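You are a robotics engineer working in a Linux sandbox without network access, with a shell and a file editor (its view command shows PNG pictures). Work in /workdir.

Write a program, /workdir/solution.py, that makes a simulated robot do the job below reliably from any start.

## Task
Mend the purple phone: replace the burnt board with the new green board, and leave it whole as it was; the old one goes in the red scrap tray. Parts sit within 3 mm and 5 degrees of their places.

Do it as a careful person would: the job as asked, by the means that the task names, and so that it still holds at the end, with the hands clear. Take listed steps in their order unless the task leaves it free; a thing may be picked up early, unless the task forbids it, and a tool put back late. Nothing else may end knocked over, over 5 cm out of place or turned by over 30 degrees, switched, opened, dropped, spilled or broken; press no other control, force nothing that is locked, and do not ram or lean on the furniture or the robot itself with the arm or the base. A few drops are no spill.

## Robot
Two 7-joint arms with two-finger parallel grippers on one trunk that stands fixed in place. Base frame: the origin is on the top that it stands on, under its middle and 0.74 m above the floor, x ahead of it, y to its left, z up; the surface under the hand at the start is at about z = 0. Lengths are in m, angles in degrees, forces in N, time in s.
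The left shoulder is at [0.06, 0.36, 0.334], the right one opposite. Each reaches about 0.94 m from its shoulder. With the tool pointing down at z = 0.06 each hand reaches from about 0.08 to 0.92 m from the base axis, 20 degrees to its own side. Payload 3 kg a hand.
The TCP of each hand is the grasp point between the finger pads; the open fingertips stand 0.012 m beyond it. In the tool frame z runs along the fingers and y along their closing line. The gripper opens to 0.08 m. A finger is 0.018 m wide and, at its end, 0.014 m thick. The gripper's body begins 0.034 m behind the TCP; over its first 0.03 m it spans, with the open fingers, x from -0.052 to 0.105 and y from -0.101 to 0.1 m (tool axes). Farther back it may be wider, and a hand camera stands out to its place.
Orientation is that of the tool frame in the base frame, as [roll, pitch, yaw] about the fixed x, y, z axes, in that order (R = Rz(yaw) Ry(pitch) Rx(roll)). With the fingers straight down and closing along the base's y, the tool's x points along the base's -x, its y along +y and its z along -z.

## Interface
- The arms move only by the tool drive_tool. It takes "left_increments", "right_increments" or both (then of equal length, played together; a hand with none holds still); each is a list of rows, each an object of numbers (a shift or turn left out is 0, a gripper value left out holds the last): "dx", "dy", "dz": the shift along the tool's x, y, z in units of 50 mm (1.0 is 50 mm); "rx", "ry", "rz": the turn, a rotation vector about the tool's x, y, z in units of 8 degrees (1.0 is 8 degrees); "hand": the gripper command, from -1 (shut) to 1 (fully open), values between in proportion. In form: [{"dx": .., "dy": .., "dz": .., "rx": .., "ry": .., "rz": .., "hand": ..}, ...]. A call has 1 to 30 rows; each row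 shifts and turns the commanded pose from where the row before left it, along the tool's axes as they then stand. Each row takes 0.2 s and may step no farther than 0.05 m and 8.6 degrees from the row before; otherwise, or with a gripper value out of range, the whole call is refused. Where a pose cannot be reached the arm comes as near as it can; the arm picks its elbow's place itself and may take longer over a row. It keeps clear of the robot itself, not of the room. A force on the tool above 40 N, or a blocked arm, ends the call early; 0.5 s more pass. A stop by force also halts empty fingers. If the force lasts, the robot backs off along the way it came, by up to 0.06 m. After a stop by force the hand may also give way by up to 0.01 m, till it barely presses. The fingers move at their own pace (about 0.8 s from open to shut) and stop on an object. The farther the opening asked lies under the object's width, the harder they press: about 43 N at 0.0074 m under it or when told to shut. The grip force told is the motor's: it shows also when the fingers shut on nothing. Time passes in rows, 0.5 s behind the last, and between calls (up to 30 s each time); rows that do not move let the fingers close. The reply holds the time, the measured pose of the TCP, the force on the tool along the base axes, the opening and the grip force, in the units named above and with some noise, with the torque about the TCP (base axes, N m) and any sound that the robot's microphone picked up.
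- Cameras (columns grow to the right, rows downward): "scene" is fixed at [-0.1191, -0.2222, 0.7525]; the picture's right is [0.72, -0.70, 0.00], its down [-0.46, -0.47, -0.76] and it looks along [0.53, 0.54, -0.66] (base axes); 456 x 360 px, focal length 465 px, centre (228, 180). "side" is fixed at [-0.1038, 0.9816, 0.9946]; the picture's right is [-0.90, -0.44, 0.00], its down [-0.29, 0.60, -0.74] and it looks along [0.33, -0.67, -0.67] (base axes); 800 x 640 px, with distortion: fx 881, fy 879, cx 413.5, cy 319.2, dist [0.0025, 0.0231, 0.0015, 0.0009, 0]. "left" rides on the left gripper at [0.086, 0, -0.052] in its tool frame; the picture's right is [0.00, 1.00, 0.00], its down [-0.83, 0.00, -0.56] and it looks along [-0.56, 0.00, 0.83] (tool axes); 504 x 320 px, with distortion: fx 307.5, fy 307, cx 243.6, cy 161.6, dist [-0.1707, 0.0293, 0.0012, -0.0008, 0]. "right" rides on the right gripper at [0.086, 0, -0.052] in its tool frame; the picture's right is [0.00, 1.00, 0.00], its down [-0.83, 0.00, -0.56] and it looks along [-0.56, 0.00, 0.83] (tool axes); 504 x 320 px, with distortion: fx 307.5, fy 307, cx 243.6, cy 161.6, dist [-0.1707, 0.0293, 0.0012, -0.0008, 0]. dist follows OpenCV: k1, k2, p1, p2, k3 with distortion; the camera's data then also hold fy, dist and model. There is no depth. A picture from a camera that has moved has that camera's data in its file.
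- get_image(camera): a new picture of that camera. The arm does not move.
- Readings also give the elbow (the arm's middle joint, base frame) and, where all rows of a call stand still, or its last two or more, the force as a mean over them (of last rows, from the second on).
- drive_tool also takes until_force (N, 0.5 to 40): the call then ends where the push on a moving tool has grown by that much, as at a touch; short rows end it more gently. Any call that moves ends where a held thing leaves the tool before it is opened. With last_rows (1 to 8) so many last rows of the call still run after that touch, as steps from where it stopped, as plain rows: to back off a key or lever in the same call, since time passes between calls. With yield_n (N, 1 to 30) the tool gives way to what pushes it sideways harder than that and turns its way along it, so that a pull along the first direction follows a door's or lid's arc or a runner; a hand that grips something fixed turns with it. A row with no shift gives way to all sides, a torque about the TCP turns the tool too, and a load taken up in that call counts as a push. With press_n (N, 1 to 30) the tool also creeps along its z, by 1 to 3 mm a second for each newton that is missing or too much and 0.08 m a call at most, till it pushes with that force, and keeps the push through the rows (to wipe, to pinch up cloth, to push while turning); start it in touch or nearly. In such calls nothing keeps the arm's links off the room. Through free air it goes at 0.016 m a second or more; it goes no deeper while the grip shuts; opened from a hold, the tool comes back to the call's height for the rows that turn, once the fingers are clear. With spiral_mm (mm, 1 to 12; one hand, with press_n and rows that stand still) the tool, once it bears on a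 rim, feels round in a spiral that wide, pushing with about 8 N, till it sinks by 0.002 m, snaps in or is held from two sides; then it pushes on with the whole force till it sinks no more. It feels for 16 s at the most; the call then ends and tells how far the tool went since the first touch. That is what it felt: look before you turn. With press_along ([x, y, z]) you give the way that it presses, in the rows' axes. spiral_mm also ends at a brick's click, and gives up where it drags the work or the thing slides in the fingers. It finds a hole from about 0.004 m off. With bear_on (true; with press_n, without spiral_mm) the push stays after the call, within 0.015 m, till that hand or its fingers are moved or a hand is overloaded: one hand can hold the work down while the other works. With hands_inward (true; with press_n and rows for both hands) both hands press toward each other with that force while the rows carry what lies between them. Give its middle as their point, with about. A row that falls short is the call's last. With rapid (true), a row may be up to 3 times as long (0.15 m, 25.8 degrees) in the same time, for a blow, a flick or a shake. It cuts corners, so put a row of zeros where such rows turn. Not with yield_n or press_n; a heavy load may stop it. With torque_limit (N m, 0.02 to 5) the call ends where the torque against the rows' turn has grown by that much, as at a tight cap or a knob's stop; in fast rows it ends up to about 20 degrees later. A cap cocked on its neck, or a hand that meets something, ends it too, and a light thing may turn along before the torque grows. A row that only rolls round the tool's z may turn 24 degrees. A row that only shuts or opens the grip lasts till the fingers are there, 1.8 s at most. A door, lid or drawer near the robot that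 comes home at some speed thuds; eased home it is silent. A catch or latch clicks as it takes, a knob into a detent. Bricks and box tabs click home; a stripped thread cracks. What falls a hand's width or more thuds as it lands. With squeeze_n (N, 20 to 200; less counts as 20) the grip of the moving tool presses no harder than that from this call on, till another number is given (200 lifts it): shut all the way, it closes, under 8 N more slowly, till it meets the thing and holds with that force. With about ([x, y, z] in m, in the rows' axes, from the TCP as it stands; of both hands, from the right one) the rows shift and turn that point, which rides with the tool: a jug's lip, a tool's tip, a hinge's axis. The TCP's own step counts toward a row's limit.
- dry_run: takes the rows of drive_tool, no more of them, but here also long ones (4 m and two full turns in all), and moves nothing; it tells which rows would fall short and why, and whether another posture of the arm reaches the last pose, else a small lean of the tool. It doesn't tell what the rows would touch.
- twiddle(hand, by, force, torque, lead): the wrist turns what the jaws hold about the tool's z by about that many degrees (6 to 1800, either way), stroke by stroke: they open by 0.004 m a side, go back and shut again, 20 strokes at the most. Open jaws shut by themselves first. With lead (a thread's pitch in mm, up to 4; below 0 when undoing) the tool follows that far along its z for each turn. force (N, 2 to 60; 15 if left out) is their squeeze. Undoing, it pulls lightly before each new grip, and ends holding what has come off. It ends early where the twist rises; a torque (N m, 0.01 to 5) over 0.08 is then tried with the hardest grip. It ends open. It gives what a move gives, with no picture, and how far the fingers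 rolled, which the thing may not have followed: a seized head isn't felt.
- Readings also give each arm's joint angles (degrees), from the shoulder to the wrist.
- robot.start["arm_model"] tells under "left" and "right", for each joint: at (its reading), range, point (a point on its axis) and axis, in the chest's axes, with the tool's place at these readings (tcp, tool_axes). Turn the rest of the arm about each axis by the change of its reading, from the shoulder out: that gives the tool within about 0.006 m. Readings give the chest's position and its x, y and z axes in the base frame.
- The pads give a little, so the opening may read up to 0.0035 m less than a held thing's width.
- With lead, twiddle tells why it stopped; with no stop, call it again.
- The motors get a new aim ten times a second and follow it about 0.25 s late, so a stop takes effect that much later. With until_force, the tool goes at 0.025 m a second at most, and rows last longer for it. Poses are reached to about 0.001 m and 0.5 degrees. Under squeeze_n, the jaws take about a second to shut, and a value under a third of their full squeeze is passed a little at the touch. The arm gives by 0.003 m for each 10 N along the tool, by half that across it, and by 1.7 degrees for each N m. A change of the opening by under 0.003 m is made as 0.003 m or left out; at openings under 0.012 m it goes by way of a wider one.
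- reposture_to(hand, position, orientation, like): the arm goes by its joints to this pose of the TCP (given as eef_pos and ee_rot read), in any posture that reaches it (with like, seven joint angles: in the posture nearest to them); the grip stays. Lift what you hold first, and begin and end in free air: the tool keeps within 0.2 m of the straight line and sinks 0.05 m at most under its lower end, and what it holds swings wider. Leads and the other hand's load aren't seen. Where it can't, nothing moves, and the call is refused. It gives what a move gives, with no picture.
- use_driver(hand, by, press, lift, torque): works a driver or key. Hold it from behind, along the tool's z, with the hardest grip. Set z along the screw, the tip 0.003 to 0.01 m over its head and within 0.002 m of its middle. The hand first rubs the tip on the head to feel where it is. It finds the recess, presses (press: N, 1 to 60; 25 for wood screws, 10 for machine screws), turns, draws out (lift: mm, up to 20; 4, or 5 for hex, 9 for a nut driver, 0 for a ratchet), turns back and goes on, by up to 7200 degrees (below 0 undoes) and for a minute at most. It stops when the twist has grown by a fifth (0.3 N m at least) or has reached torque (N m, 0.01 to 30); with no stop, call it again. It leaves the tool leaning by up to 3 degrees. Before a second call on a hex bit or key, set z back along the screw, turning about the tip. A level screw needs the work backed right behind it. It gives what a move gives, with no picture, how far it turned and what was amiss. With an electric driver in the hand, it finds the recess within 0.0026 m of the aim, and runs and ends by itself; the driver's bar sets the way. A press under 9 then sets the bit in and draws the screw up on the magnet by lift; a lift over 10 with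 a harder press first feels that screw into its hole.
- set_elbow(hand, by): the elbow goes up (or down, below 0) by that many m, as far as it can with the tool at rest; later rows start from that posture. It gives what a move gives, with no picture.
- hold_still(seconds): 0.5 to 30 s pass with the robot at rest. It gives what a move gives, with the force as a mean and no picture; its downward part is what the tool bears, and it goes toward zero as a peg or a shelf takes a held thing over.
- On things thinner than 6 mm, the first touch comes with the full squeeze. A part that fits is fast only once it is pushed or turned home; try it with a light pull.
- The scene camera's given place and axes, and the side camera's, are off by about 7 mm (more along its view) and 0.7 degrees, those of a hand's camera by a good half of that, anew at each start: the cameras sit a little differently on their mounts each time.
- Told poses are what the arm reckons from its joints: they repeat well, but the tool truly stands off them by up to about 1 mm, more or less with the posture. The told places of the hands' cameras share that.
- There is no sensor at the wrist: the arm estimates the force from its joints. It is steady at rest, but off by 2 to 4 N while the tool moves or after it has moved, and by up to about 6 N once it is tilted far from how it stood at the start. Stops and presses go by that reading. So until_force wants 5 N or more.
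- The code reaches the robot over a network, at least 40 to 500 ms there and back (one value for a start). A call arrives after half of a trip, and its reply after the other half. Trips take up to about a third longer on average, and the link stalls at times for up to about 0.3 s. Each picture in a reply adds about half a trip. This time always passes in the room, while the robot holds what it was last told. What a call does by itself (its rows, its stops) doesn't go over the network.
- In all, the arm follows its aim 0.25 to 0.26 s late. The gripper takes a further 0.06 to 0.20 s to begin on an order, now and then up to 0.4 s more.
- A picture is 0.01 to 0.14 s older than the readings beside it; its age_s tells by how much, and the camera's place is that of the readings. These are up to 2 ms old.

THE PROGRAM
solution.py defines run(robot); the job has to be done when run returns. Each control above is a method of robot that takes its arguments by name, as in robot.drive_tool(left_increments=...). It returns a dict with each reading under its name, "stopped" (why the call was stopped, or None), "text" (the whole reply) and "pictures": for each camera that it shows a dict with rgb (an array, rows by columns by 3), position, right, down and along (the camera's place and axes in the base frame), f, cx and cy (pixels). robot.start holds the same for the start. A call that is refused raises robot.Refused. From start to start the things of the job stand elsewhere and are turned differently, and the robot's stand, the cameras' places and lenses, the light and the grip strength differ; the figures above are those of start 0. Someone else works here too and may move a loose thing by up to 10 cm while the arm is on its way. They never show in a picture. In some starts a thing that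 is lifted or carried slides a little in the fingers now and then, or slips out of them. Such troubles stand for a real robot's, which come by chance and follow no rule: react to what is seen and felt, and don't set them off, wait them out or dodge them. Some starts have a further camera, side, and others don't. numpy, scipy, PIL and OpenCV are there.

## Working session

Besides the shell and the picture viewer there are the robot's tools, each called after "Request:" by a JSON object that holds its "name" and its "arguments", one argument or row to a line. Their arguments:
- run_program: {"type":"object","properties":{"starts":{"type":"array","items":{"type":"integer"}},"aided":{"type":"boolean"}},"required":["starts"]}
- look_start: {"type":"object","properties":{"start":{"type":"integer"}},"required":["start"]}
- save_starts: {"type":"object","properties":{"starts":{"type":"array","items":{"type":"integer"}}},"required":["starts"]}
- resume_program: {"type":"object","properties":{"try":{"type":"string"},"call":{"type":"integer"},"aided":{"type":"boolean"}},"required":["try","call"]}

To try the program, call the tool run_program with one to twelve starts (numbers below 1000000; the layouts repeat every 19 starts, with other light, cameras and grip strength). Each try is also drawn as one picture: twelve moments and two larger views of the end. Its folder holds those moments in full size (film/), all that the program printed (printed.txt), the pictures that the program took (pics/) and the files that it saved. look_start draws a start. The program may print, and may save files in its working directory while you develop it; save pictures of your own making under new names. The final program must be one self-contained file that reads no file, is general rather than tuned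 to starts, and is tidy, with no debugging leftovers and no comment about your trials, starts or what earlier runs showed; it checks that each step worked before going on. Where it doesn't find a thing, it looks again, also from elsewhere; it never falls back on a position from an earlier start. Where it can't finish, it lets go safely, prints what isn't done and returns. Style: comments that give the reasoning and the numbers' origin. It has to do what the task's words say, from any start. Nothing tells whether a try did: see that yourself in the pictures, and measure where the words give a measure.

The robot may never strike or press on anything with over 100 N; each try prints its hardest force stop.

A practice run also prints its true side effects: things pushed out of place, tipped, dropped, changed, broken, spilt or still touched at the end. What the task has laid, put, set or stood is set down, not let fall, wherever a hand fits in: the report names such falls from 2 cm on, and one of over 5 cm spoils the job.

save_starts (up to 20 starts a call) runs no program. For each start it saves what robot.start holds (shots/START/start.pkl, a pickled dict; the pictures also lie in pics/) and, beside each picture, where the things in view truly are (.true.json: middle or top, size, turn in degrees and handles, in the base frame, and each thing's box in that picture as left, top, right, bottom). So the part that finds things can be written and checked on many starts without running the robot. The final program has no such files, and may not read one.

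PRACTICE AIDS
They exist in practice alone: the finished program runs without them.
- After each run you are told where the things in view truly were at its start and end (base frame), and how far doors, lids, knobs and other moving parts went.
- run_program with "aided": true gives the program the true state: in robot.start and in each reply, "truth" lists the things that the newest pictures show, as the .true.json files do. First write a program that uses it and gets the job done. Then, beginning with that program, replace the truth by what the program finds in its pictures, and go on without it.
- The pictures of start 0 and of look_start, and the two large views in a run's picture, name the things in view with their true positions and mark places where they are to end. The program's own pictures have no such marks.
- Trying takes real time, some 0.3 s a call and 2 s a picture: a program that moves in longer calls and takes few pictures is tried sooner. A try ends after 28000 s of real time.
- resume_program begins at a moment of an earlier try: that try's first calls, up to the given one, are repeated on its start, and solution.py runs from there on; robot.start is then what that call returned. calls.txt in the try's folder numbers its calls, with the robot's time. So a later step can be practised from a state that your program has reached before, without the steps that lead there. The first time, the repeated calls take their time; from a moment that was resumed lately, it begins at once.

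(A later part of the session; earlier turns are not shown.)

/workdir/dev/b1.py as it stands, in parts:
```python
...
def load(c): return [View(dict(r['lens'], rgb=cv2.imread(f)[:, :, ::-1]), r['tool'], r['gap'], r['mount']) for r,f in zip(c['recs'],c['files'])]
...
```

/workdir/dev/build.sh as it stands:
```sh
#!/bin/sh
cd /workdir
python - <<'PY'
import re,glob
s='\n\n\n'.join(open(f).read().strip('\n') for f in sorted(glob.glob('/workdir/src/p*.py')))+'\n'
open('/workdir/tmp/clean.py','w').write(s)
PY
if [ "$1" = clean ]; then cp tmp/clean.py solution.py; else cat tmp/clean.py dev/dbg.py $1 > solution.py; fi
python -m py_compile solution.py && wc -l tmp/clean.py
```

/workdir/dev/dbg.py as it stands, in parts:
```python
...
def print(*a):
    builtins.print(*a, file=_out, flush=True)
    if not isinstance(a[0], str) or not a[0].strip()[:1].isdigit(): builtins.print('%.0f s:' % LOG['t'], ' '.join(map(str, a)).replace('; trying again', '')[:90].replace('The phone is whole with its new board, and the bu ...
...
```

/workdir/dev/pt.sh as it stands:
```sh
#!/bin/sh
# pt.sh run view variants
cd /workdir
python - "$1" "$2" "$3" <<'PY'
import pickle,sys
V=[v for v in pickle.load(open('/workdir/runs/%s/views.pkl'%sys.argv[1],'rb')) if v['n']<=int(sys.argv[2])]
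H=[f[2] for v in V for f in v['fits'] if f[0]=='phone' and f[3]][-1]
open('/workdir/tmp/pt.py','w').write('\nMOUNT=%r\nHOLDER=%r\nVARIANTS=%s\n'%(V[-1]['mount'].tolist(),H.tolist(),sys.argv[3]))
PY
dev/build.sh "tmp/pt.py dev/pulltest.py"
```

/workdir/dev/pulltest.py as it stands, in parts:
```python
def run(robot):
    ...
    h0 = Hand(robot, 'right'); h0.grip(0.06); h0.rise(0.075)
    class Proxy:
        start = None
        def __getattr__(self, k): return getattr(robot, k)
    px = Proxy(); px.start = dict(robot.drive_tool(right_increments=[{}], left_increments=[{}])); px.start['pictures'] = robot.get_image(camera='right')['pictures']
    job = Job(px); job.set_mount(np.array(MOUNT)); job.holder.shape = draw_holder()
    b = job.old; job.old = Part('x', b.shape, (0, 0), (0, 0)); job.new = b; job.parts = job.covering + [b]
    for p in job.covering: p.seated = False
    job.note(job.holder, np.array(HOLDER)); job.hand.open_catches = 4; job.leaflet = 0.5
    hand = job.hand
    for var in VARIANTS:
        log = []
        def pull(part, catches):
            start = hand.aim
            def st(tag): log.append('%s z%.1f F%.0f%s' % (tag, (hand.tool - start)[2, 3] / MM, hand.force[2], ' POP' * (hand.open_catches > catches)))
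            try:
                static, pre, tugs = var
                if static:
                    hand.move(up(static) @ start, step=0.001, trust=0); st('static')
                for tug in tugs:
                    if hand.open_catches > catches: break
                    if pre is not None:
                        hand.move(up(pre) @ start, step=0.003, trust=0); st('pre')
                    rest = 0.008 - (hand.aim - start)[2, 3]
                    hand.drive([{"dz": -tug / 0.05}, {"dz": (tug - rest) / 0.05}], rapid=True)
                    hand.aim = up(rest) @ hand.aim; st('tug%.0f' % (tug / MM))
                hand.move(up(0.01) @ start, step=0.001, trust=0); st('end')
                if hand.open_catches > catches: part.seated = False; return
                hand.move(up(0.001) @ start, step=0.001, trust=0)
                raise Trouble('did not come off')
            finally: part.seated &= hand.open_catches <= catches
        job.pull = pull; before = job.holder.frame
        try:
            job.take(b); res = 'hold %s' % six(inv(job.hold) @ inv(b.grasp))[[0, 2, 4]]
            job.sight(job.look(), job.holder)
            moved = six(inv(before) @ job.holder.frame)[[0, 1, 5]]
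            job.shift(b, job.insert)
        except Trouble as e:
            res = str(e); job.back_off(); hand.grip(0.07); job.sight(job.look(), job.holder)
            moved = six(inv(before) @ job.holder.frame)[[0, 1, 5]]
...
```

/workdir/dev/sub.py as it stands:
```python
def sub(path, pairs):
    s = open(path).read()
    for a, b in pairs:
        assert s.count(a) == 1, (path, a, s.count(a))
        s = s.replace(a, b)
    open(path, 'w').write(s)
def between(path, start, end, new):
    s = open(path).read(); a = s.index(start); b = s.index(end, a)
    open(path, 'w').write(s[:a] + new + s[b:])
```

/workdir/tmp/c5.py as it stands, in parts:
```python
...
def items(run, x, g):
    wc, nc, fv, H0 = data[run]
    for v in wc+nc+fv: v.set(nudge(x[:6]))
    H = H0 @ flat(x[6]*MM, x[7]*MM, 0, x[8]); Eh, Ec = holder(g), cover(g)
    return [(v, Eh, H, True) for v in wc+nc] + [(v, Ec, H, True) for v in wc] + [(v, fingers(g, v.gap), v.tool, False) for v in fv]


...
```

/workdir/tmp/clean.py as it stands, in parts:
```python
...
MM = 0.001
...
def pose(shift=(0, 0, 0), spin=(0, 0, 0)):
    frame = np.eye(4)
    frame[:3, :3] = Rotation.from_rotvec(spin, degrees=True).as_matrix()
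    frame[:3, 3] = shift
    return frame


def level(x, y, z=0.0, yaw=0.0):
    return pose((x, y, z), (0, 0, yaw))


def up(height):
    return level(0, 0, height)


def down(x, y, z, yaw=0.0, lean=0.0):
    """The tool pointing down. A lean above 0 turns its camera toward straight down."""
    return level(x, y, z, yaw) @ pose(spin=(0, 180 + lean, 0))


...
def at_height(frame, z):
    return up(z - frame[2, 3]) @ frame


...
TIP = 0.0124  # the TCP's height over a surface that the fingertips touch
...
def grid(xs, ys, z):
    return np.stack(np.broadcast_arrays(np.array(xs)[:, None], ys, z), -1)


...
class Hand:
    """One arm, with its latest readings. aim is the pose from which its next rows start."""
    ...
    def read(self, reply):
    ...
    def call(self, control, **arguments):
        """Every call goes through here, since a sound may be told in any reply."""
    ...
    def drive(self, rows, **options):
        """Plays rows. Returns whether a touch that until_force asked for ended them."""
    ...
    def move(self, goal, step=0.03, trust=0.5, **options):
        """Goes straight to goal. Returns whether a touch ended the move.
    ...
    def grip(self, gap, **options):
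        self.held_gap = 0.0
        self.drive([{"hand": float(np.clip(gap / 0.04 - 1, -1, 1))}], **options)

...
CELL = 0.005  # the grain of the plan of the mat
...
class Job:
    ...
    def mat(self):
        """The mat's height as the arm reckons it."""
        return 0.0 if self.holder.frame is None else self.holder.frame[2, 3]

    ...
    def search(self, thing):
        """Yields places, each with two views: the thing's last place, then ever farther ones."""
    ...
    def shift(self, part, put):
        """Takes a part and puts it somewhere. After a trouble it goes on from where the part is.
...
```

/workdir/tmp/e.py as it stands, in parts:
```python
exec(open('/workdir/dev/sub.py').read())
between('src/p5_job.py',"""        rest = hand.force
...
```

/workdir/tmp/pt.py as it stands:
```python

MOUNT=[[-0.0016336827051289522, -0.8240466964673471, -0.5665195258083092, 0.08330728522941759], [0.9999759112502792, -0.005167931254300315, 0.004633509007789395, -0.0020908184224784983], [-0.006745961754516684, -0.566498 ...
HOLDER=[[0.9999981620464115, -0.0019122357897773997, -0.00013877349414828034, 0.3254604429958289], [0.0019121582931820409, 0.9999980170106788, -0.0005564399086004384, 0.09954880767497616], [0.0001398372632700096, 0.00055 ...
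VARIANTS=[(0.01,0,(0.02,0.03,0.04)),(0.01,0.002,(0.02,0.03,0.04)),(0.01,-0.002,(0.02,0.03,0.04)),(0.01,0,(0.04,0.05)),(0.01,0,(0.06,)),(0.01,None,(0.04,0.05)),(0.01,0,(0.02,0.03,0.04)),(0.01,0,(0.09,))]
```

Request:
{"name": "resume_program", "arguments": {
  "try": "070_start456",
  "call": 223,
  "aided": true
}}

```text
start 456: the program crashed; ended at 403 s after 8 calls; force stops 0; side effects: none; picture: runs/072_start456/film.png
truly, at the start (base frame, m): new green board middle [0.239, 0.234, 0.016], turned -79.0 degrees; purple back cover middle [0.325, 0.1, 0.035], turned -90.0 degrees; scrap top [0.38, 0.255, 0.004], turned -90.0 degrees; leaflet middle [0.582, 0.171, 0.133], turned -93.0 degrees; clamped phone middle [0.329, 0.1, 0.019], turned -90.0 degrees; red scrap tray middle [0.38, 0.255, 0.01], turned -90.0 degrees; green battery cell middle [0.362, -0.305, 0.013], turned -90.0 degrees; green battery cell middle [0.324, -0.305, 0.013], turned -90.0 degrees; port board rest middle [0.237, 0.234, 0.007], turned -79.0 degrees; white cell rest middle [0.305, -0.305, 0.003], turned -90.0 degrees; green battery cell middle [0.286, -0.305, 0.013], turned -90.0 degrees
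truly, at the end (base frame, m): new green board middle [0.239, 0.234, 0.016], turned -79.0 degrees; white speaker bar middle [0.27, -0.021, 0.002], turned -90.0 degrees; silver battery pack middle [0.39, -0.019, 0.003], turned -90.0 degrees; black aerial cover middle [0.315, -0.019, 0.004], turned -90.0 degrees; purple back cover middle [0.384, -0.115, 0.005], turned -90.0 degrees; burnt board middle [0.281, 0.1, 0.034], turned -90.0 degrees; scrap top [0.38, 0.255, 0.004], turned -90.0 degrees; clamped phone middle [0.329, 0.1, 0.019], turned -90.0 degrees; port board rest middle [0.237, 0.234, 0.007], turned -79.0 degrees; red scrap tray middle [0.38, 0.255, 0.01], turned -90.0 degrees; leaflet middle [0.582, 0.171, 0.133], turned -93.0 degrees
Traceback (most recent call last):
ValueError: not enough values to unpack (expected 2, got 0)

During handling of the above exception, another exception occurred:

Traceback (most recent call last):
  File "solution.py", line 1761, in run
    job.take(b); res = 'hold %s' % six(inv(job.hold) @ inv(b.grasp))[[0, 2, 4]]
    ~~~~~~~~^^^
  File "solution.py", line 1703, in wrapped
    r = f(self, *a)
  File "solution.py", line 1172, in take
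    grasp = self.approach(part)
  File "solution.py", line 1202, in approach
    if self.over_tray(part):
       ~~~~~~~~~~~~~~^^^^^^
  File "solution.py", line 1435, in over_tray
    x, y, _ = apply(inv(self.tray.frame) @ part.frame, part.middle())
                    ~~~^^^^^^^^^^^^^^^^^
numpy.linalg.LinAlgError: 0-dimensional array given. Array must be at least two-dimensional
```

```bash
cd /workdir && sed -i 's/job.leaflet = 0.5$/job.leaflet = 0.5; job.tray.frame = level(0.38, 0.4)/' dev/pulltest.py && dev/build.sh "tmp/pt.py dev/pulltest.py"
```

```text
1636 tmp/clean.py
```

Request:
{"name": "resume_program", "arguments": {
  "try": "070_start456",
  "call": 223,
  "aided": true
}}

```text
start 456: the program crashed; ended at 491 s after 83 calls; force stops 0; side effects: ph burnt is still touched; picture: runs/073_start456/film.png
truly, at the start (base frame, m): new green board middle [0.239, 0.234, 0.016], turned -79.0 degrees; purple back cover middle [0.325, 0.1, 0.035], turned -90.0 degrees; scrap top [0.38, 0.255, 0.004], turned -90.0 degrees; leaflet middle [0.582, 0.171, 0.133], turned -93.0 degrees; clamped phone middle [0.329, 0.1, 0.019], turned -90.0 degrees; red scrap tray middle [0.38, 0.255, 0.01], turned -90.0 degrees; green battery cell middle [0.362, -0.305, 0.013], turned -90.0 degrees; green battery cell middle [0.324, -0.305, 0.013], turned -90.0 degrees; port board rest middle [0.237, 0.234, 0.007], turned -79.0 degrees; white cell rest middle [0.305, -0.305, 0.003], turned -90.0 degrees; green battery cell middle [0.286, -0.305, 0.013], turned -90.0 degrees
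truly, at the end (base frame, m): new green board middle [0.239, 0.234, 0.016], turned -79.0 degrees; white speaker bar middle [0.27, -0.021, 0.002], turned -90.0 degrees; silver battery pack middle [0.39, -0.019, 0.003], turned -90.0 degrees; black aerial cover middle [0.315, -0.019, 0.004], turned -90.0 degrees; purple back cover middle [0.384, -0.115, 0.005], turned -90.0 degrees; burnt board middle [0.272, 0.099, 0.044], turned -89.0 degrees; scrap top [0.38, 0.255, 0.004], turned -90.0 degrees; clamped phone middle [0.317, 0.099, 0.019], turned -89.0 degrees; port board rest middle [0.237, 0.234, 0.007], turned -79.0 degrees; red scrap tray middle [0.38, 0.255, 0.01], turned -90.0 degrees; leaflet middle [0.582, 0.171, 0.133], turned -93.0 degrees
(0.01, 0, (0.02, 0.03, 0.04)) | static z5.5 F-15, pre z0.4 F-3, tug20 z4.5 F-11, pre z1.1 F1, tug30 z9.2 F-10, pre z2.2 F-7 | it left the fingers holder [-5.   0.2  1. ]
(0.01, 0.002, (0.02, 0.03, 0.04)) | static z6.1 F-16, pre z0.4 F-3, tug20 z4.6 F-10, pre z1.1 F-3, tug30 z7.5 F-0 POP, end z10.0 F-0 POP | hold [ 0.6  1.6 -3. ] holder [-3.5  0.2 -0.2]
490 s: burnt board: it has to be gripped anew
Traceback (most recent call last):
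  File "solution.py", line 1764, in run
    job.shift(b, job.insert)
    ~~~~~~~~~^^^^^^^^^^^^^^^
  File "solution.py", line 1586, in shift
    if put(part):
       ~~~^^^^^^
  File "solution.py", line 1703, in wrapped
    r = f(self, *a)
  File "solution.py", line 1509, in insert
    self.lay_aside(part)
    ~~~~~~~~~~~~~~^^^^^^
  File "solution.py", line 1703, in wrapped
    r = f(self, *a)
  File "solution.py", line 1397, in lay_aside
    spot = self.free_spot(part, wish, turn @ inv(self.hold)) @ turn
           ~~~~~~~~~~~~~~^^^^^^^^^^^^^^^^^^^^^^^^^^^^^^^^^^^
  File "solution.py", line 1374, in free_spot
    x, y, _ = np.moveaxis(apply(inv(other.frame), self.plan), -1, 0)
                          ~~~~~^^^^^^^^^^^^^^^^^^^^^^^^^^^^^
  File "solution.py", line 62, in apply
    return points @ frame[:3, :3].T + frame[:3, 3]
           ~~~~~~~^~~~~~~~~~~~~~~~~
ValueError: matmul: Input operand 0 does not have enough dimensions (has 0, gufunc core with signature (n?,k),(k,m?)->(n?,m?) requires 1)
```

```bash
cd /workdir && python - <<'E'
exec(open('dev/sub.py').read())
P='dev/pulltest.py'
between(P,"                static, pre, tugs = var","                if hand.open_catches > catches: part.seated = False; return",'''                static, pre, angles = var
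                if static:
                    hand.move(up(static) @ start, step=0.001, trust=0); st('static')
                if hand.open_catches <= catches:
                    hand.move(up(pre) @ start, step=0.002, trust=0); st('pre')
                    for a in angles:
                        goal = up(pre) @ start @ up(TIP) @ pose(spin=(0, a, 0)) @ up(-TIP)
                        hand.move(goal, trust=0); st('pry%.0f' % a)
                        if hand.open_catches > catches: break
                    job.hold = inv(hand.tool) @ part.frame
                    hand.move(up(0.01) @ hand.aim, step=0.001, trust=0); st('end')
''')
sub(P,[("job.tray.frame = level(0.38, 0.4)","job.tray.frame = level(0.38, 0.4); job.plan = grid(np.arange(0.14, 0.56, CELL), np.arange(-0.35, 0.4, CELL), job.mat()); job.bare = np.uint8((job.plan[..., 0] < 0.25) & (abs(job.plan[..., 1] - 0.03) < 0.1))"),
("        P(var,","        P(var,"),
("            job.shift(b, job.insert)\n        except","            P(var, '|', ', '.join(log), '|', res, 'holder', moved); job.shift(b, job.insert); continue\n        except")])
E
dev/pt.sh 070_start456 50 '[(0.01,-0.001,(3,6,9,12,15,18,21)),(0.01,0,(3,6,9,12,15,18,21)),(0.01,-0.002,(3,6,9,12,15,18,21))]'
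```

```text
1636 tmp/clean.py
```

Request:
{"name": "resume_program", "arguments": {
  "try": "070_start456",
  "call": 223,
  "aided": true
}}

```text
start 456: the program ran to its end; ended at 540 s after 117 calls; force stops 0; side effects: none; picture: runs/074_start456/film.png
truly, at the start (base frame, m): new green board middle [0.239, 0.234, 0.016], turned -79.0 degrees; purple back cover middle [0.325, 0.1, 0.035], turned -90.0 degrees; scrap top [0.38, 0.255, 0.004], turned -90.0 degrees; leaflet middle [0.582, 0.171, 0.133], turned -93.0 degrees; clamped phone middle [0.329, 0.1, 0.019], turned -90.0 degrees; red scrap tray middle [0.38, 0.255, 0.01], turned -90.0 degrees; green battery cell middle [0.362, -0.305, 0.013], turned -90.0 degrees; green battery cell middle [0.324, -0.305, 0.013], turned -90.0 degrees; port board rest middle [0.237, 0.234, 0.007], turned -79.0 degrees; white cell rest middle [0.305, -0.305, 0.003], turned -90.0 degrees; green battery cell middle [0.286, -0.305, 0.013], turned -90.0 degrees
truly, at the end (base frame, m): new green board middle [0.239, 0.234, 0.016], turned -79.0 degrees; white speaker bar middle [0.27, -0.021, 0.002], turned -90.0 degrees; silver battery pack middle [0.39, -0.019, 0.003], turned -90.0 degrees; black aerial cover middle [0.315, -0.019, 0.004], turned -90.0 degrees; purple back cover middle [0.384, -0.115, 0.005], turned -90.0 degrees; burnt board middle [0.277, 0.099, 0.034], turned -89.0 degrees; scrap top [0.38, 0.255, 0.004], turned -90.0 degrees; clamped phone middle [0.325, 0.1, 0.019], turned -90.0 degrees; port board rest middle [0.237, 0.234, 0.007], turned -79.0 degrees; red scrap tray middle [0.38, 0.255, 0.01], turned -90.0 degrees; leaflet middle [0.582, 0.171, 0.133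], turned -93.0 degrees
(0.01, -0.001, (3, 6, 9, 12, 15, 18, 21)) | static z5.5 F-15, pre z0.6 F-0, pry3 z0.4 F-0, pry6 z0.8 F3, pry9 z1.1 F5, pry12 z1.5 F5, pry15 z1.5 F8, pry18 z1.9 F8, pry21 z2.3 F8, end z4.6 F-13 | did not come off holder [-1.7 -0.1  0.2]
(0.01, 0, (3, 6, 9, 12, 15, 18, 21)) | static z5.7 F-16, pre z0.6 F1, pry3 z0.5 F0, pry6 z0.3 F-0, pry9 z0.4 F0, pry12 z0.8 F0, pry15 z1.2 F2, pry18 z1.3 F2, pry21 z1.6 F3, end z4.5 F-15 | it left the fingers holder [-1.   0.4 -0.1]
(0.01, -0.002, (3, 6, 9, 12, 15, 18, 21)) | static z6.1 F-15, pre z0.3 F4, pry3 z0.1 F3, pry6 z0.3 F3, pry9 z0.7 F5, pry12 z0.7 F6, pry15 z1.1 F9, pry18 z1.2 F5, pry21 z1.3 F11, end z7.1 F-1 POP | hold [-0.4  2.9 21.1] holder [-1.7 -0.1  0.1]
488 s: burnt board: it has to be gripped anew
```

```bash
cd /workdir && cat > dev/t1.py <<'E'

def run(robot):
    P = builtins.print
    h = Hand(robot, 'right'); z0 = h.tool.copy()
    def st(): return '%.1f:%.0f' % ((h.tool - z0)[2, 3] / MM, h.force[2])
    for dz, sq in ((0.0022, 40), (0.0022, 200), (0.001, 200)):
        h.grip(0.056); h.aim = h.tool; h.move(up(0.004) @ z0); h.move(up(dz) @ z0, step=0.001); h.move(up(dz) @ z0, step=0.001)
        r = h.call('drive_tool', right_increments=[{'hand': -0.35 if sq == 40 else -1}], squeeze_n=sq)
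        out = [st()]
        for i in range(10):
            h.call('drive_tool', right_increments=[{'dz': 0.02}, {}, {}]); out.append(st())
        P(dz, sq, r['right_grip_force'], h.gap, ' '.join(out))
        h.call('drive_tool', right_increments=[{'dz': -0.04}] * 4 + [{}, {}])
    P(r['text'])
E
dev/build.sh dev/t1.py
```

```text
1636 tmp/clean.py
```

Request:
{"name": "resume_program", "arguments": {
  "try": "070_start456",
  "call": 223,
  "aided": true
}}

```text
start 456: the program ran to its end; ended at 462 s after 48 calls; force stops 0; side effects: ph burnt is still touched; picture: runs/075_start456/film.png
truly, at the start (base frame, m): new green board middle [0.239, 0.234, 0.016], turned -79.0 degrees; purple back cover middle [0.325, 0.1, 0.035], turned -90.0 degrees; scrap top [0.38, 0.255, 0.004], turned -90.0 degrees; leaflet middle [0.582, 0.171, 0.133], turned -93.0 degrees; clamped phone middle [0.329, 0.1, 0.019], turned -90.0 degrees; red scrap tray middle [0.38, 0.255, 0.01], turned -90.0 degrees; green battery cell middle [0.362, -0.305, 0.013], turned -90.0 degrees; green battery cell middle [0.324, -0.305, 0.013], turned -90.0 degrees; port board rest middle [0.237, 0.234, 0.007], turned -79.0 degrees; white cell rest middle [0.305, -0.305, 0.003], turned -90.0 degrees; green battery cell middle [0.286, -0.305, 0.013], turned -90.0 degrees
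truly, at the end (base frame, m): new green board middle [0.239, 0.234, 0.016], turned -79.0 degrees; white speaker bar middle [0.27, -0.021, 0.002], turned -90.0 degrees; silver battery pack middle [0.39, -0.019, 0.003], turned -90.0 degrees; black aerial cover middle [0.315, -0.019, 0.004], turned -90.0 degrees; purple back cover middle [0.384, -0.115, 0.005], turned -90.0 degrees; burnt board middle [0.281, 0.1, 0.034], turned -90.0 degrees; scrap top [0.38, 0.255, 0.004], turned -90.0 degrees; clamped phone middle [0.329, 0.1, 0.019], turned -90.0 degrees; port board rest middle [0.237, 0.234, 0.007], turned -79.0 degrees; red scrap tray middle [0.38, 0.255, 0.01], turned -90.0 degrees; leaflet middle [0.582, 0.171, 0.133], turned -93.0 degrees
0.0022 40 41.7 0.0447 2.3:-1 2.3:1 2.3:4 2.3:7 2.3:9 2.3:12 2.3:14 2.3:17 2.3:19 2.3:22 2.2:24
0.0022 200 42.4 0.0447 1.1:-0 1.1:-0 1.1:2 1.1:5 1.1:7 1.1:10 1.1:12 1.1:15 1.0:18 0.9:20 0.7:22
0.001 200 42.0 0.0447 1.2:1 1.2:4 1.2:6 1.2:9 1.2:12 1.2:14 1.2:17 1.2:19 1.2:22 1.1:24 0.8:26
time: 446.6
left_eef_pos: [0.3302, 0.6599, 0.3603]
left_ee_rot: [179.9, 0.0, -179.9]
left_force: [1.6, 1.2, -1.5]
left_mean force: [1.56, 1.21, -1.47]
left_torque: [-0.12, 0.17, 0.0]
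left_finger_gap: 0.08
left_grip_force: 0.1
left_joint angles: [-28.5, -27.9, -17.5, 141.3, -8.9, 65.7, -40.3]
left_elbow: [-0.0213, 0.3441, 0.65]
right_eef_pos: [0.2747, 0.0998, 0.0464]
right_ee_rot: [179.8, -0.2, -179.6]
right_force: [0.0, 0.4, 1.3]
right_mean force: [0.03, 0.47, 1.26]
right_torque: [0.06, -0.01, 0.1]
right_finger_gap: 0.0447
right_grip_force: 42.0
right_joint angles: [57.5, 25.3, 6.4, 134.6, -7.0, 20.3, 69.4]
right_elbow: [0.1649, -0.1788, 0.5851]
right joints allow a turn about the tool's z of: [90.0, -320.0]
chest position: [0.0001, 0.0001, 0.3342]
chest axes: [[1.0, 0.0, 0.0], [0.0, 1.0, 0.0], [0.0, 0.0, 1.0]]
```

```bash
cd /workdir && python - <<'E'
exec(open('dev/sub.py').read())
P='dev/pulltest.py'
sub(P,[("static, pre, angles = var","static, pre, angles = var[1:]"),
("        job.pull = pull;","        b.pull = down(var[0][0] * MM, 0, var[0][1] * MM)\n        job.pull = pull;")])
E
dev/pt.sh 070_start456 50 '[((5,12.5),0.01,-0.001,(2,4,6,8,10,12,15)),((5,12.5),0,-0.001,(2,4,6,8,10,12,15)),((5,13.6),0,-0.001,(2,4,6,8,10,12,15)),((0,12.5),0,-0.001,(2,4,6,8,10,12,15)),((0,12.5),0,-0.001,(-3,-6,-9,-12,-15,-18))]'
```

```text
1636 tmp/clean.py
```

Request:
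{"name": "resume_program", "arguments": {
  "try": "070_start456",
  "call": 223,
  "aided": true
}}

```text
start 456: the program ran to its end; ended at 660 s after 217 calls; force stops 0; side effects: none; picture: runs/076_start456/film.png
truly, at the start (base frame, m): new green board middle [0.239, 0.234, 0.016], turned -79.0 degrees; purple back cover middle [0.325, 0.1, 0.035], turned -90.0 degrees; scrap top [0.38, 0.255, 0.004], turned -90.0 degrees; leaflet middle [0.582, 0.171, 0.133], turned -93.0 degrees; clamped phone middle [0.329, 0.1, 0.019], turned -90.0 degrees; red scrap tray middle [0.38, 0.255, 0.01], turned -90.0 degrees; green battery cell middle [0.362, -0.305, 0.013], turned -90.0 degrees; green battery cell middle [0.324, -0.305, 0.013], turned -90.0 degrees; port board rest middle [0.237, 0.234, 0.007], turned -79.0 degrees; white cell rest middle [0.305, -0.305, 0.003], turned -90.0 degrees; green battery cell middle [0.286, -0.305, 0.013], turned -90.0 degrees
truly, at the end (base frame, m): new green board middle [0.239, 0.234, 0.016], turned -79.0 degrees; white speaker bar middle [0.27, -0.021, 0.002], turned -90.0 degrees; silver battery pack middle [0.39, -0.019, 0.003], turned -90.0 degrees; black aerial cover middle [0.315, -0.019, 0.004], turned -90.0 degrees; purple back cover middle [0.384, -0.115, 0.005], turned -90.0 degrees; burnt board middle [0.278, 0.1, 0.034], turned -90.0 degrees; scrap top [0.38, 0.255, 0.004], turned -90.0 degrees; clamped phone middle [0.326, 0.1, 0.019], turned -90.0 degrees; port board rest middle [0.237, 0.234, 0.007], turned -79.0 degrees; red scrap tray middle [0.38, 0.255, 0.01], turned -90.0 degrees; leaflet middle [0.582, 0.171, 0.133], turned -93.0 degrees
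((5, 12.5), 0.01, -0.001, (2, 4, 6, 8, 10, 12, 15)) | static z5.9 F-17, pre z0.4 F-1, pry2 z0.3 F-1, pry4 z1.5 F3 POP, end z9.2 F-1 POP | hold [3.3 0.5 3.3] holder [-1.   0.8 -0.1]
421 s: burnt board: it has to be gripped anew
((5, 12.5), 0, -0.001, (2, 4, 6, 8, 10, 12, 15)) | pre z0.9 F5, pry2 z0.8 F4, pry4 z0.8 F4, pry6 z0.9 F4, pry8 z0.9 F5, pry10 z1.1 F5, pry12 z1.4 F4, pry15 z1.6 F7, end z4.4 F-14 | did not come off holder [-1.2 -0.2  0.1]
((5, 13.6), 0, -0.001, (2, 4, 6, 8, 10, 12, 15)) | pre z-0.0 F3, pry2 z-0.1 F3, pry4 z-0.1 F3, pry6 z0.1 F2, pry8 z0.2 F2, pry10 z0.3 F3, pry12 z0.6 F2, pry15 z0.9 F6, end z4.2 F-15 | did not come off holder [-0.9 -0.2 -0. ]
((0, 12.5), 0, -0.001, (2, 4, 6, 8, 10, 12, 15)) | pre z-0.1 F2, pry2 z0.2 F2 POP, end z8.7 F-2 POP | hold [ 0.5 -0.5  1.7] holder [-0.   0.2  0. ]
((0, 12.5), 0, -0.001, (-3, -6, -9, -12, -15, -18)) | pre z0.2 F3, pry-3 z0.4 F5, pry-6 z1.1 F7, pry-9 z1.1 F6, pry-12 z1.5 F7, pry-15 z1.8 F9, pry-18 z2.1 F7, end z8.8 F-2 POP | hold [  1.6   1.1 -17.3] holder [ 0.2 -0.1 -0.3]
595 s: burnt board: it has to be gripped anew
```

```bash
cd /workdir && cat dev/raw.py; ls runs/070_start456/pics | sed -n 45,75p; grep -n "#\(49\|50\|70\|71\|72\|73\|74\|75\|76\) " runs/070_start456/log.txt | cut -c1-120 | head -20
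```

```text
# raw.py scale cols half run:n,n@x,y,z -> crops round a point (mm)
exec(open('/workdir/dev/off.py').read())
scale=float(sys.argv[1]); half=int(sys.argv[3]); ims=[]
for a in sys.argv[4:]:
    a,p=a.split('@'); run,ns=a.split(':'); V=logged(run); p=np.array(eval(p))*MM
    for n in ns.split(','):
        v=V[int(n)]; im=canvas(v,scale); u,w=(v.project(p)*scale).astype(int); h=int(half*scale)
        im=cv2.copyMakeBorder(im,h,h,h,h,0)[max(w,0):max(w,0)+2*h,max(u,0):max(u,0)+2*h].copy()
        cv2.putText(im,'%s #%s'%(run,n),(5,18),0,0.6,(0,255,255),2); ims.append(im)
cv2.imwrite('/workdir/tmp/a.png',tile(ims,int(sys.argv[2])))
093_right.json
093_right.png
097_right.json
097_right.png
103_right.json
103_right.png
108_right.json
108_right.png
110_scene.json
110_scene.png
117_right.json
117_right.png
120_right.json
120_right.png
126_right.json
126_right.png
132_right.json
132_right.png
135_right.json
135_right.png
137_right.json
137_right.png
144_right.json
144_right.png
148_right.json
148_right.png
154_right.json
154_right.png
158_right.json
158_right.png
160_scene.json
113: 388.3   #49 take/approach see phone 1.00 [325.4 99.7 0.0 yaw 0.1 tilt 0.0] d [ 0.4  0.   0.2  0.   0.  -0.6] T ([0.
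114: 393.9   #50 take/approach see phone 1.00 [325.5 99.5 0.1 yaw 0.1 tilt 0.0] d [ 0.1 -0.2  0.   0.  -0.   0. ] T ([0.
160: 580.8   #70 take/approach see burnt board 0.92 [277.7 121.2 26.5 yaw 8.1 tilt 29.3] d [-0.1 -0.1  0.1  0.  -0.  -0.
161: 585.1   #71 take see burnt board 0.91 [277.3 120.4 70.1 yaw 8.0 tilt 29.2] d [-0.6 -0.  -0.4  0.   0.  -0.1] T ([0.
164: 589.3   #72 scrap/carry/carry see burnt board 0.88 [372.1 255.3 44.6 yaw 0.2 tilt 0.2] d [-0.1  0.   0.   0.  -0.  
165: 589.3   #72 scrap/carry/carry see scrap tray 0.92 [381.1 255.0 -0.0 yaw 0.0 tilt 0.0] d [ 2.  -0.3 -0.  -0.   0.  -
168: 599.1   #73 scrap/set_down see burnt board 1.00 [374.7 254.6 4.0 yaw 0.3 tilt 0.0] d [ 0.5 -0.4  0.  -0.   0.   0.2
169: 599.1   #74 scrap/in_tray see scrap tray 0.96 [380.9 255.2 -0.0 yaw 0.1 tilt 0.0] d [-0.2  0.2 -0.  -0.   0.   0.1]
171: 603.6   #75 take/approach see new board 0.99 [232.7 232.8 13.5 yaw 11.0 tilt 0.0] d [ 1.   0.4 -0.  -0.   0.   0. ]
172: 610.4   #76 take/approach see new board 0.99 [232.6 233.0 13.3 yaw 11.1 tilt 0.0] d [-0.1  0.2 -0.1 -0.   0.   0. ]
```

```bash
cd /workdir && python dev/raw.py 3.2 2 120 070_start456:49@280,100,32 070_start456:50@280,100,32
```

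```text
(no output)
```

View /workdir/tmp/a.png

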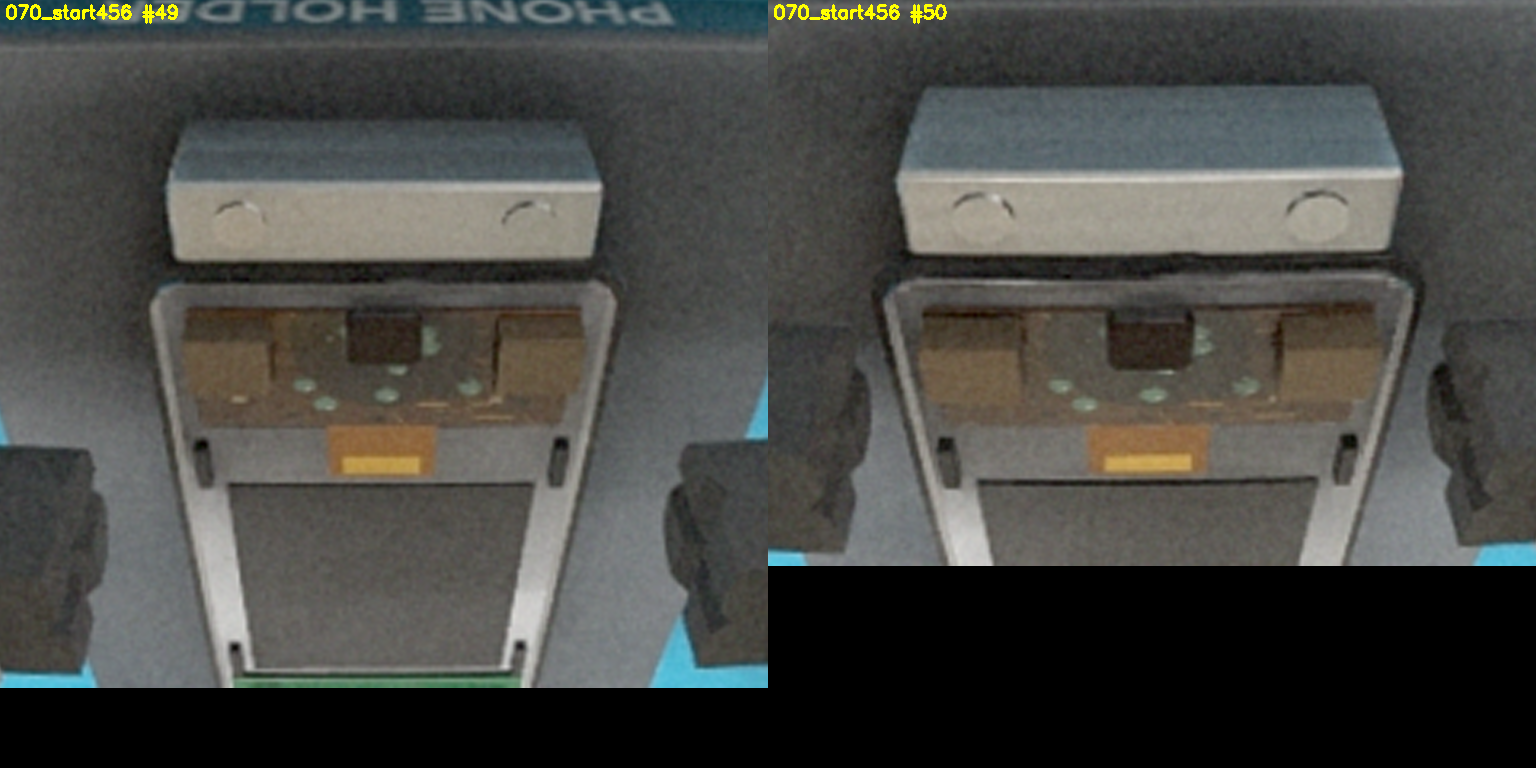

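```bash
cd /workdir && python - <<'E'
import pickle,glob,numpy as np,re,os,collections
res=collections.defaultdict(list)
for d in sorted(glob.glob('runs/0[4-7]*_start*')):
    if not os.path.exists(d+'/q.pkl') or not os.path.exists(d+'/log.txt'): continue
    Q=pickle.load(open(d+'/q.pkl','rb'))
    tugs=sum(1 for q in Q if 'pull' in q[2] and q[5]==2 and q[1]=='drive_tool')
    L=open(d+'/log.txt').read()
    if 'scrap' not in L or 'TAKE back' not in L: continue
    F={};cur=None
    for l in L.split('\n'):
        m=re.search('INSERT (.*)',l)
        if m: cur=m.group(1).strip()
        if ' press ' in l and cur:
            f=[int(x) for x in re.findall(r', (-?\d+)\]',l)]
            if f: F[cur[:3]]=max(f)
    if len(F)==5: res[int(d.split('start')[1])].append((tugs,[F[k] for k in ('new','spe','bat','aer','bac')]))
rows=sorted(res.items(),key=lambda e:np.mean([r[1][0] for r in e[1]]))
for s,r in rows: print(s,r, '<<<' if any(x[0] for x in r) else '')
E
```

```text
443 [(0, [7, 23, 19, 16, 12])] 
444 [(1, [7, 12, 19, 12, 12])] <<<
420 [(0, [8, 8, 18, 14, 9])] 
457 [(0, [8, 25, 20, 11, 7])] 
400 [(1, [9, 11, 18, 8, 17])] <<<
455 [(0, [9, 9, 22, 8, 12])] 
445 [(0, [11, 9, 18, 10, 10])] 
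450 [(0, [11, 26, 20, 15, 10])] 
462 [(0, [11, 8, 16, 16, 17])] 
401 [(0, [11, 11, 17, 5, 13]), (0, [12, 9, 16, 5, 15])] 
16 [(0, [12, 9, 20, 15, 20])] 
437 [(0, [12, 16, 18, 16, 15])] 
477 [(0, [12, 11, 22, 15, 10])] 
465 [(2, [12, 26, 17, 18, 12])] <<<
423 [(0, [12, 11, 20, 8, 14]), (0, [13, 9, 19, 10, 15])] 
13 [(1, [13, 10, 17, 7, 19])] <<<
403 [(0, [13, 11, 20, 10, 16])] 
412 [(0, [13, 9, 19, 7, 15])] 
442 [(0, [13, 17, 21, 9, 19])] 
471 [(0, [13, 12, 18, 17, 10])] 
491 [(0, [13, 26, 24, 9, 11])] 
452 [(0, [13, 9, 17, 10, 13])] 
7 [(0, [14, 26, 19, 15, 12])] 
411 [(0, [14, 0, 22, 13, 11])] 
431 [(1, [14, 13, 19, 16, 16])] <<<
435 [(0, [14, 26, 20, 10, 17])] 
463 [(0, [14, 10, 19, 9, 10])] 
464 [(0, [14, 26, 20, 13, 13])] 
456 [(3, [14, 25, 17, 7, 13]), (12, [15, 7, 20, 8, 14])] <<<
10 [(0, [15, 26, 20, 11, 17])] 
406 [(0, [15, 11, 20, 13, 15])] 
418 [(0, [15, 10, 16, 4, 13])] 
441 [(0, [15, 9, 16, 14, 16])] 
460 [(0, [15, 10, 21, 14, 21])] 
466 [(1, [15, 9, 23, 15, 12])] <<<
317 [(1, [16, 27, 19, 18, 13])] <<<
417 [(1, [16, 26, 18, 8, 19])] <<<
440 [(0, [16, 6, 20, 14, 12])] 
472 [(0, [16, 23, 19, 12, 19])] 
408 [(0, [17, 16, 19, 15, 17])] 
410 [(0, [17, 26, 22, 13, 18])] 
416 [(0, [17, 27, 18, 7, 14])] 
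429 [(0, [17, 9, 19, 4, 11])] 
447 [(0, [17, 10, 19, 14, 14])] 
461 [(0, [17, 13, 20, 12, 9])] 
2 [(1, [21, 15, 19, 1, 15]), (1, [14, -1, 19, 2, 19])] <<<
407 [(1, [18, 25, 18, 13, 16])] <<<
413 [(0, [18, 11, 19, 11, 14])] 
419 [(0, [18, 4, 22, 18, 12])] 
415 [(0, [19, 18, 17, 12, 11])] 
446 [(0, [19, 14, 19, 9, 14])] 
458 [(0, [19, 9, 21, 16, 12])] 
352 [(1, [20, 5, 16, 15, 11])] <<<
311 [(0, [21, 14, 16, 12, 13])] 
402 [(0, [21, 10, 26, 11, 15]), (0, [21, 10, 19, 12, 17])] 
425 [(0, [22, 20, 21, 9, 13])] 
```

```bash
cd /workdir && python - <<'E'
exec(open('dev/sub.py').read())
P='dev/pulltest.py'
sub(P,[("""                    for a in angles:
""","""                    for a in angles if angles[0] < 1 and angles[0] > 0 else ():
                        hand.move(up(pre) @ start, step=0.003, trust=0)
                        hand.drive([{"dz": -a / 0.05}, {"dz": (a - 0.008) / 0.05}], rapid=True)
                        hand.aim = up(0.008) @ hand.aim; st('tug%.0f' % (a / MM))
                        if hand.open_catches > catches: break
                    for a in angles if abs(angles[0]) >= 1 else ():
"""),
("job.hold = inv(hand.tool) @ part.frame\n                    hand.move(up(0.01) @ hand.aim,","job.hold = inv(hand.tool) @ part.frame if abs(angles[0]) >= 1 else job.hold\n                    hand.move(at_height(hand.aim, start[2, 3] + 0.01),"),
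("'%s z%.1f F%.0f%s'","'%s %.1f/%.0f%s'")])
E
dev/pt.sh 070_start456 50 '[((0,12.5),0,-0.001,(2,4,6,9,12)),((0,12.5),0,0,(0.04,0.05)),((3,12.5),0,0,(0.04,0.05)),((-3,12.5),0,0,(0.04,0.05))]*3'
```

```text
1636 tmp/clean.py
```

Request:
{"name": "resume_program", "arguments": {
  "try": "070_start456",
  "call": 223,
  "aided": true
}}

```text
start 456: the program ran to its end; ended at 716 s after 301 calls; force stops 1, the hardest at 63 N; side effects: none; picture: runs/077_start456/film.png
truly, at the start (base frame, m): new green board middle [0.239, 0.234, 0.016], turned -79.0 degrees; purple back cover middle [0.325, 0.1, 0.035], turned -90.0 degrees; scrap top [0.38, 0.255, 0.004], turned -90.0 degrees; leaflet middle [0.582, 0.171, 0.133], turned -93.0 degrees; clamped phone middle [0.329, 0.1, 0.019], turned -90.0 degrees; red scrap tray middle [0.38, 0.255, 0.01], turned -90.0 degrees; green battery cell middle [0.362, -0.305, 0.013], turned -90.0 degrees; green battery cell middle [0.324, -0.305, 0.013], turned -90.0 degrees; port board rest middle [0.237, 0.234, 0.007], turned -79.0 degrees; white cell rest middle [0.305, -0.305, 0.003], turned -90.0 degrees; green battery cell middle [0.286, -0.305, 0.013], turned -90.0 degrees
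truly, at the end (base frame, m): new green board middle [0.239, 0.234, 0.016], turned -79.0 degrees; white speaker bar middle [0.27, -0.021, 0.002], turned -90.0 degrees; silver battery pack middle [0.39, -0.019, 0.003], turned -90.0 degrees; black aerial cover middle [0.315, -0.019, 0.004], turned -90.0 degrees; purple back cover middle [0.384, -0.115, 0.005], turned -90.0 degrees; burnt board middle [0.268, 0.088, 0.034], turned -85.0 degrees; scrap top [0.38, 0.255, 0.004], turned -90.0 degrees; clamped phone middle [0.315, 0.091, 0.019], turned -86.0 degrees; port board rest middle [0.237, 0.234, 0.007], turned -79.0 degrees; red scrap tray middle [0.38, 0.255, 0.01], turned -90.0 degrees; leaflet middle [0.582, 0.171, 0.133], turned -93.0 degrees
((0, 12.5), 0, -0.001, (2, 4, 6, 9, 12)) |  | the fingers closed to 54 mm holder [-0.4  0.6 -0. ]
((0, 12.5), 0, 0, (0.04, 0.05)) | pre 0.4/1, tug40 7.3/-11 | it left the fingers holder [-3.7 -1.3  0.6]
((3, 12.5), 0, 0, (0.04, 0.05)) | pre 0.8/2, tug40 7.0/-10 | it left the fingers holder [-2.5 -2.9  1.2]
((-3, 12.5), 0, 0, (0.04, 0.05)) | pre 0.1/-0, tug40 8.4/0 POP, end 9.5/-0 POP | hold [-2.4 -0.9 -0.2] holder [-0.8 -1.3  0.8]
((0, 12.5), 0, -0.001, (2, 4, 6, 9, 12)) | pre 0.5/1, pry2 0.5/3 POP, end 9.4/-1 POP | hold [ 0.2 -0.7  1.9] holder [ 0.2 -0.   0.3]
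((0, 12.5), 0, 0, (0.04, 0.05)) |  | the fingers closed to 54 mm holder [-0.2 -0.2 -0. ]
559 s: LIMIT ['take']
((3, 12.5), 0, 0, (0.04, 0.05)) |  | stopped in row 1 (right hand): the force on the tool passed its limit at 63 N (the readings are from after the stop); the commanded pose is now the measured one holder [ 0.3 -0.2  0.1]
((-3, 12.5), 0, 0, (0.04, 0.05)) | pre 1.0/3, tug40 3.0/-12, tug50 12.7/0 POP, end 13.3/-1 POP | hold [-1.   2.  -5.9] holder [-4.6 -0.5  0.6]
580 s: burnt board: it has to be gripped anew
((0, 12.5), 0, -0.001, (2, 4, 6, 9, 12)) |  | the fingers closed to 54 mm holder [-0.1 -0.3  0.2]
((0, 12.5), 0, 0, (0.04, 0.05)) |  | the fingers closed to 54 mm holder [ 0.2 -0.1  0. ]
((3, 12.5), 0, 0, (0.04, 0.05)) |  | the fingers closed to 54 mm holder [-0.3 -0.1  0. ]
((-3, 12.5), 0, 0, (0.04, 0.05)) | pre 0.2/1, tug40 8.3/-1 POP, end 10.3/-1 POP | hold [-2.4 -0.3 -2.2] holder [-0.9 -1.6  0.9]
```

```bash
cd /workdir && python - <<'E'
exec(open('dev/sub.py').read())
P='dev/pulltest.py'
between(P,"                static, pre, angles = var[1:]","                if hand.open_catches > catches: part.seated = False; return",'''                for kind, *a in var[1:]:
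                    if hand.open_catches > catches: break
                    if kind == 'go':
                        hand.move(up(a[0] * MM) @ start @ up(TIP - 0.003) @ pose(spin=a[1:] or (0, 0, 0)) @ up(0.003 - TIP), step=0.001, trust=0); st('go%s' % a)
                    if kind == 'tug':
                        hand.drive([{"dz": -a[0] / 50}, {"dz": (a[0] - 8) / 50}], rapid=True)
                        hand.aim = up(0.008) @ hand.aim; st('tug%.0f' % a[0])
                if hand.open_catches > catches: hand.move(at_height(hand.aim, start[2, 3] + 0.01), step=0.001, trust=0); st('end')
''')
sub(P,[("P(var, '|', ', '.join(log), '|', res, 'holder', moved); job.shift","P(var[0], '|', ', '.join(log), '|', res, 'holder', moved); job.shift"),("        P(var, '|'","        P(var[0], '|'")])
E
dev/pt.sh 070_start456 50 '[((0,13.6),("go",4),("go",4,1,0,0),("go",4,-1,0,0),("go",4,2,0,0),("go",4,-2,0,0)),((0,13.6),("go",4),("go",5,0,2,0),("go",6,0,4,0),("go",7,0,6,0)),((0,13.6),("go",4),("go",5,0,-2,0),("go",6,0,-4,0),("go",7,0,-6,0)),((-3,13.6),("go",8),("go",0),("tug",40)),((-6,13.6),("go",8),("go",0),("tug",40)),((-9,13.6),("go",8),("go",0),("tug",40))]*2'
```

```text
1636 tmp/clean.py
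```

Request:
{"name": "resume_program", "arguments": {
  "try": "070_start456",
  "call": 223,
  "aided": true
}}

```text
start 456: the program ran to its end; ended at 1318 s after 494 calls; force stops 0; side effects: none; picture: runs/078_start456/film.png
truly, at the start (base frame, m): new green board middle [0.239, 0.234, 0.016], turned -79.0 degrees; purple back cover middle [0.325, 0.1, 0.035], turned -90.0 degrees; scrap top [0.38, 0.255, 0.004], turned -90.0 degrees; leaflet middle [0.582, 0.171, 0.133], turned -93.0 degrees; clamped phone middle [0.329, 0.1, 0.019], turned -90.0 degrees; red scrap tray middle [0.38, 0.255, 0.01], turned -90.0 degrees; green battery cell middle [0.362, -0.305, 0.013], turned -90.0 degrees; green battery cell middle [0.324, -0.305, 0.013], turned -90.0 degrees; port board rest middle [0.237, 0.234, 0.007], turned -79.0 degrees; white cell rest middle [0.305, -0.305, 0.003], turned -90.0 degrees; green battery cell middle [0.286, -0.305, 0.013], turned -90.0 degrees
truly, at the end (base frame, m): new green board middle [0.239, 0.234, 0.016], turned -79.0 degrees; white speaker bar middle [0.27, -0.021, 0.002], turned -90.0 degrees; silver battery pack middle [0.39, -0.019, 0.003], turned -90.0 degrees; black aerial cover middle [0.315, -0.019, 0.004], turned -90.0 degrees; purple back cover middle [0.384, -0.115, 0.005], turned -90.0 degrees; burnt board middle [0.256, 0.101, 0.034], turned -89.0 degrees; scrap top [0.38, 0.255, 0.004], turned -90.0 degrees; clamped phone middle [0.304, 0.101, 0.019], turned -90.0 degrees; port board rest middle [0.237, 0.234, 0.007], turned -79.0 degrees; red scrap tray middle [0.38, 0.255, 0.01], turned -90.0 degrees; leaflet middle [0.582, 0.171, 0.133], turned -93.0 degrees
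(0, 13.6) | go[4] 0.2/-10, go[4, 1, 0, 0] 0.3/-11, go[4, -1, 0, 0] 3.9/-2 POP, end 10.2/-2 POP | hold [ 0.1  0.1 -0.1] holder [-0.2 -0.1  0.5]
(0, 13.6) | go[4] 0.2/-10, go[5, 0, 2, 0] 5.0/-0 POP, end 9.7/-1 POP | hold [0.7 0.  0. ] holder [-0.4 -0.5  0.5]
(0, 13.6) | go[4] 0.0/-12, go[5, 0, -2, 0] 0.8/-14, go[6, 0, -4, 0] 2.5/-15, go[7, 0, -6, 0] 3.6/-15 | did not come off holder [-0.6  0.1 -0.2]
(-3, 13.6) | go[8] 3.5/-16, go[0] 0.0/-2, tug40 9.2/-11 | did not come off holder [-2.5  0.7  0.2]
(-6, 13.6) | go[8] 2.1/-15, go[0] 0.2/-2, tug40 8.5/-12 | did not come off holder [-3.5  0.9 -0.2]
(-9, 13.6) | go[8] 3.9/-15, go[0] 0.3/-2, tug40 8.9/-10 | did not come off holder [-2.7  0.9 -0.1]
(0, 13.6) | go[4] 0.3/-8, go[4, 1, 0, 0] 0.3/-11, go[4, -1, 0, 0] 3.7/-0 POP, end 9.6/-1 POP | hold [ 0.2  0.2 -0.1] holder [ 0.1 -0.1  0. ]
827 s: burnt board: did not come off
1022 s: burnt board: did not come off
(0, 13.6) | go[4] -0.0/-10, go[5, 0, 2, 0] 1.3/-13, go[6, 0, 4, 0] 2.6/-13, go[7, 0, 6, 0] 3.6/-14, go[4] 4.4/-2, go[5, 0, 2, 0] 4.8/-1, go[6, 0, 4, 0] 6.2/-1, go[7, 0, 6, 0] 7.5/-1, go[4] 3.6/-2, go[5, 0, 2, 0] 4.9/-2, go[6, 0, 4, 0] 6.3/-2, go[7, 0, 6, 0] 7.2/-2 | did not come off holder [-0.6 -0.2 -0.2]
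(0, 13.6) | go[4] 0.4/-9, go[5, 0, -2, 0] 0.8/-13, go[6, 0, -4, 0] 1.0/-14, go[7, 0, -6, 0] 3.4/-14 | did not come off holder [-0.2 -0.3  0.4]
(-3, 13.6) | go[8] 3.6/-15, go[0] 0.3/-2, tug40 9.8/-10 | did not come off holder [-3.   0.8  0. ]
(-6, 13.6) | go[8] 4.0/-15, go[0] 0.4/-2, tug40 8.9/0 POP, end 10.5/-0 POP | hold [ -3.5  -0.1 -11.4] holder [-8.4 -0.3 -0.1]
1110 s: burnt board: it has to be gripped anew
1200 s: burnt board: it has to be gripped anew
(-9, 13.6) | go[8] 4.4/-15, go[0] 0.2/-2, tug40 8.2/-9 | did not come off holder [-2.8 -0.1 -0.2]
```

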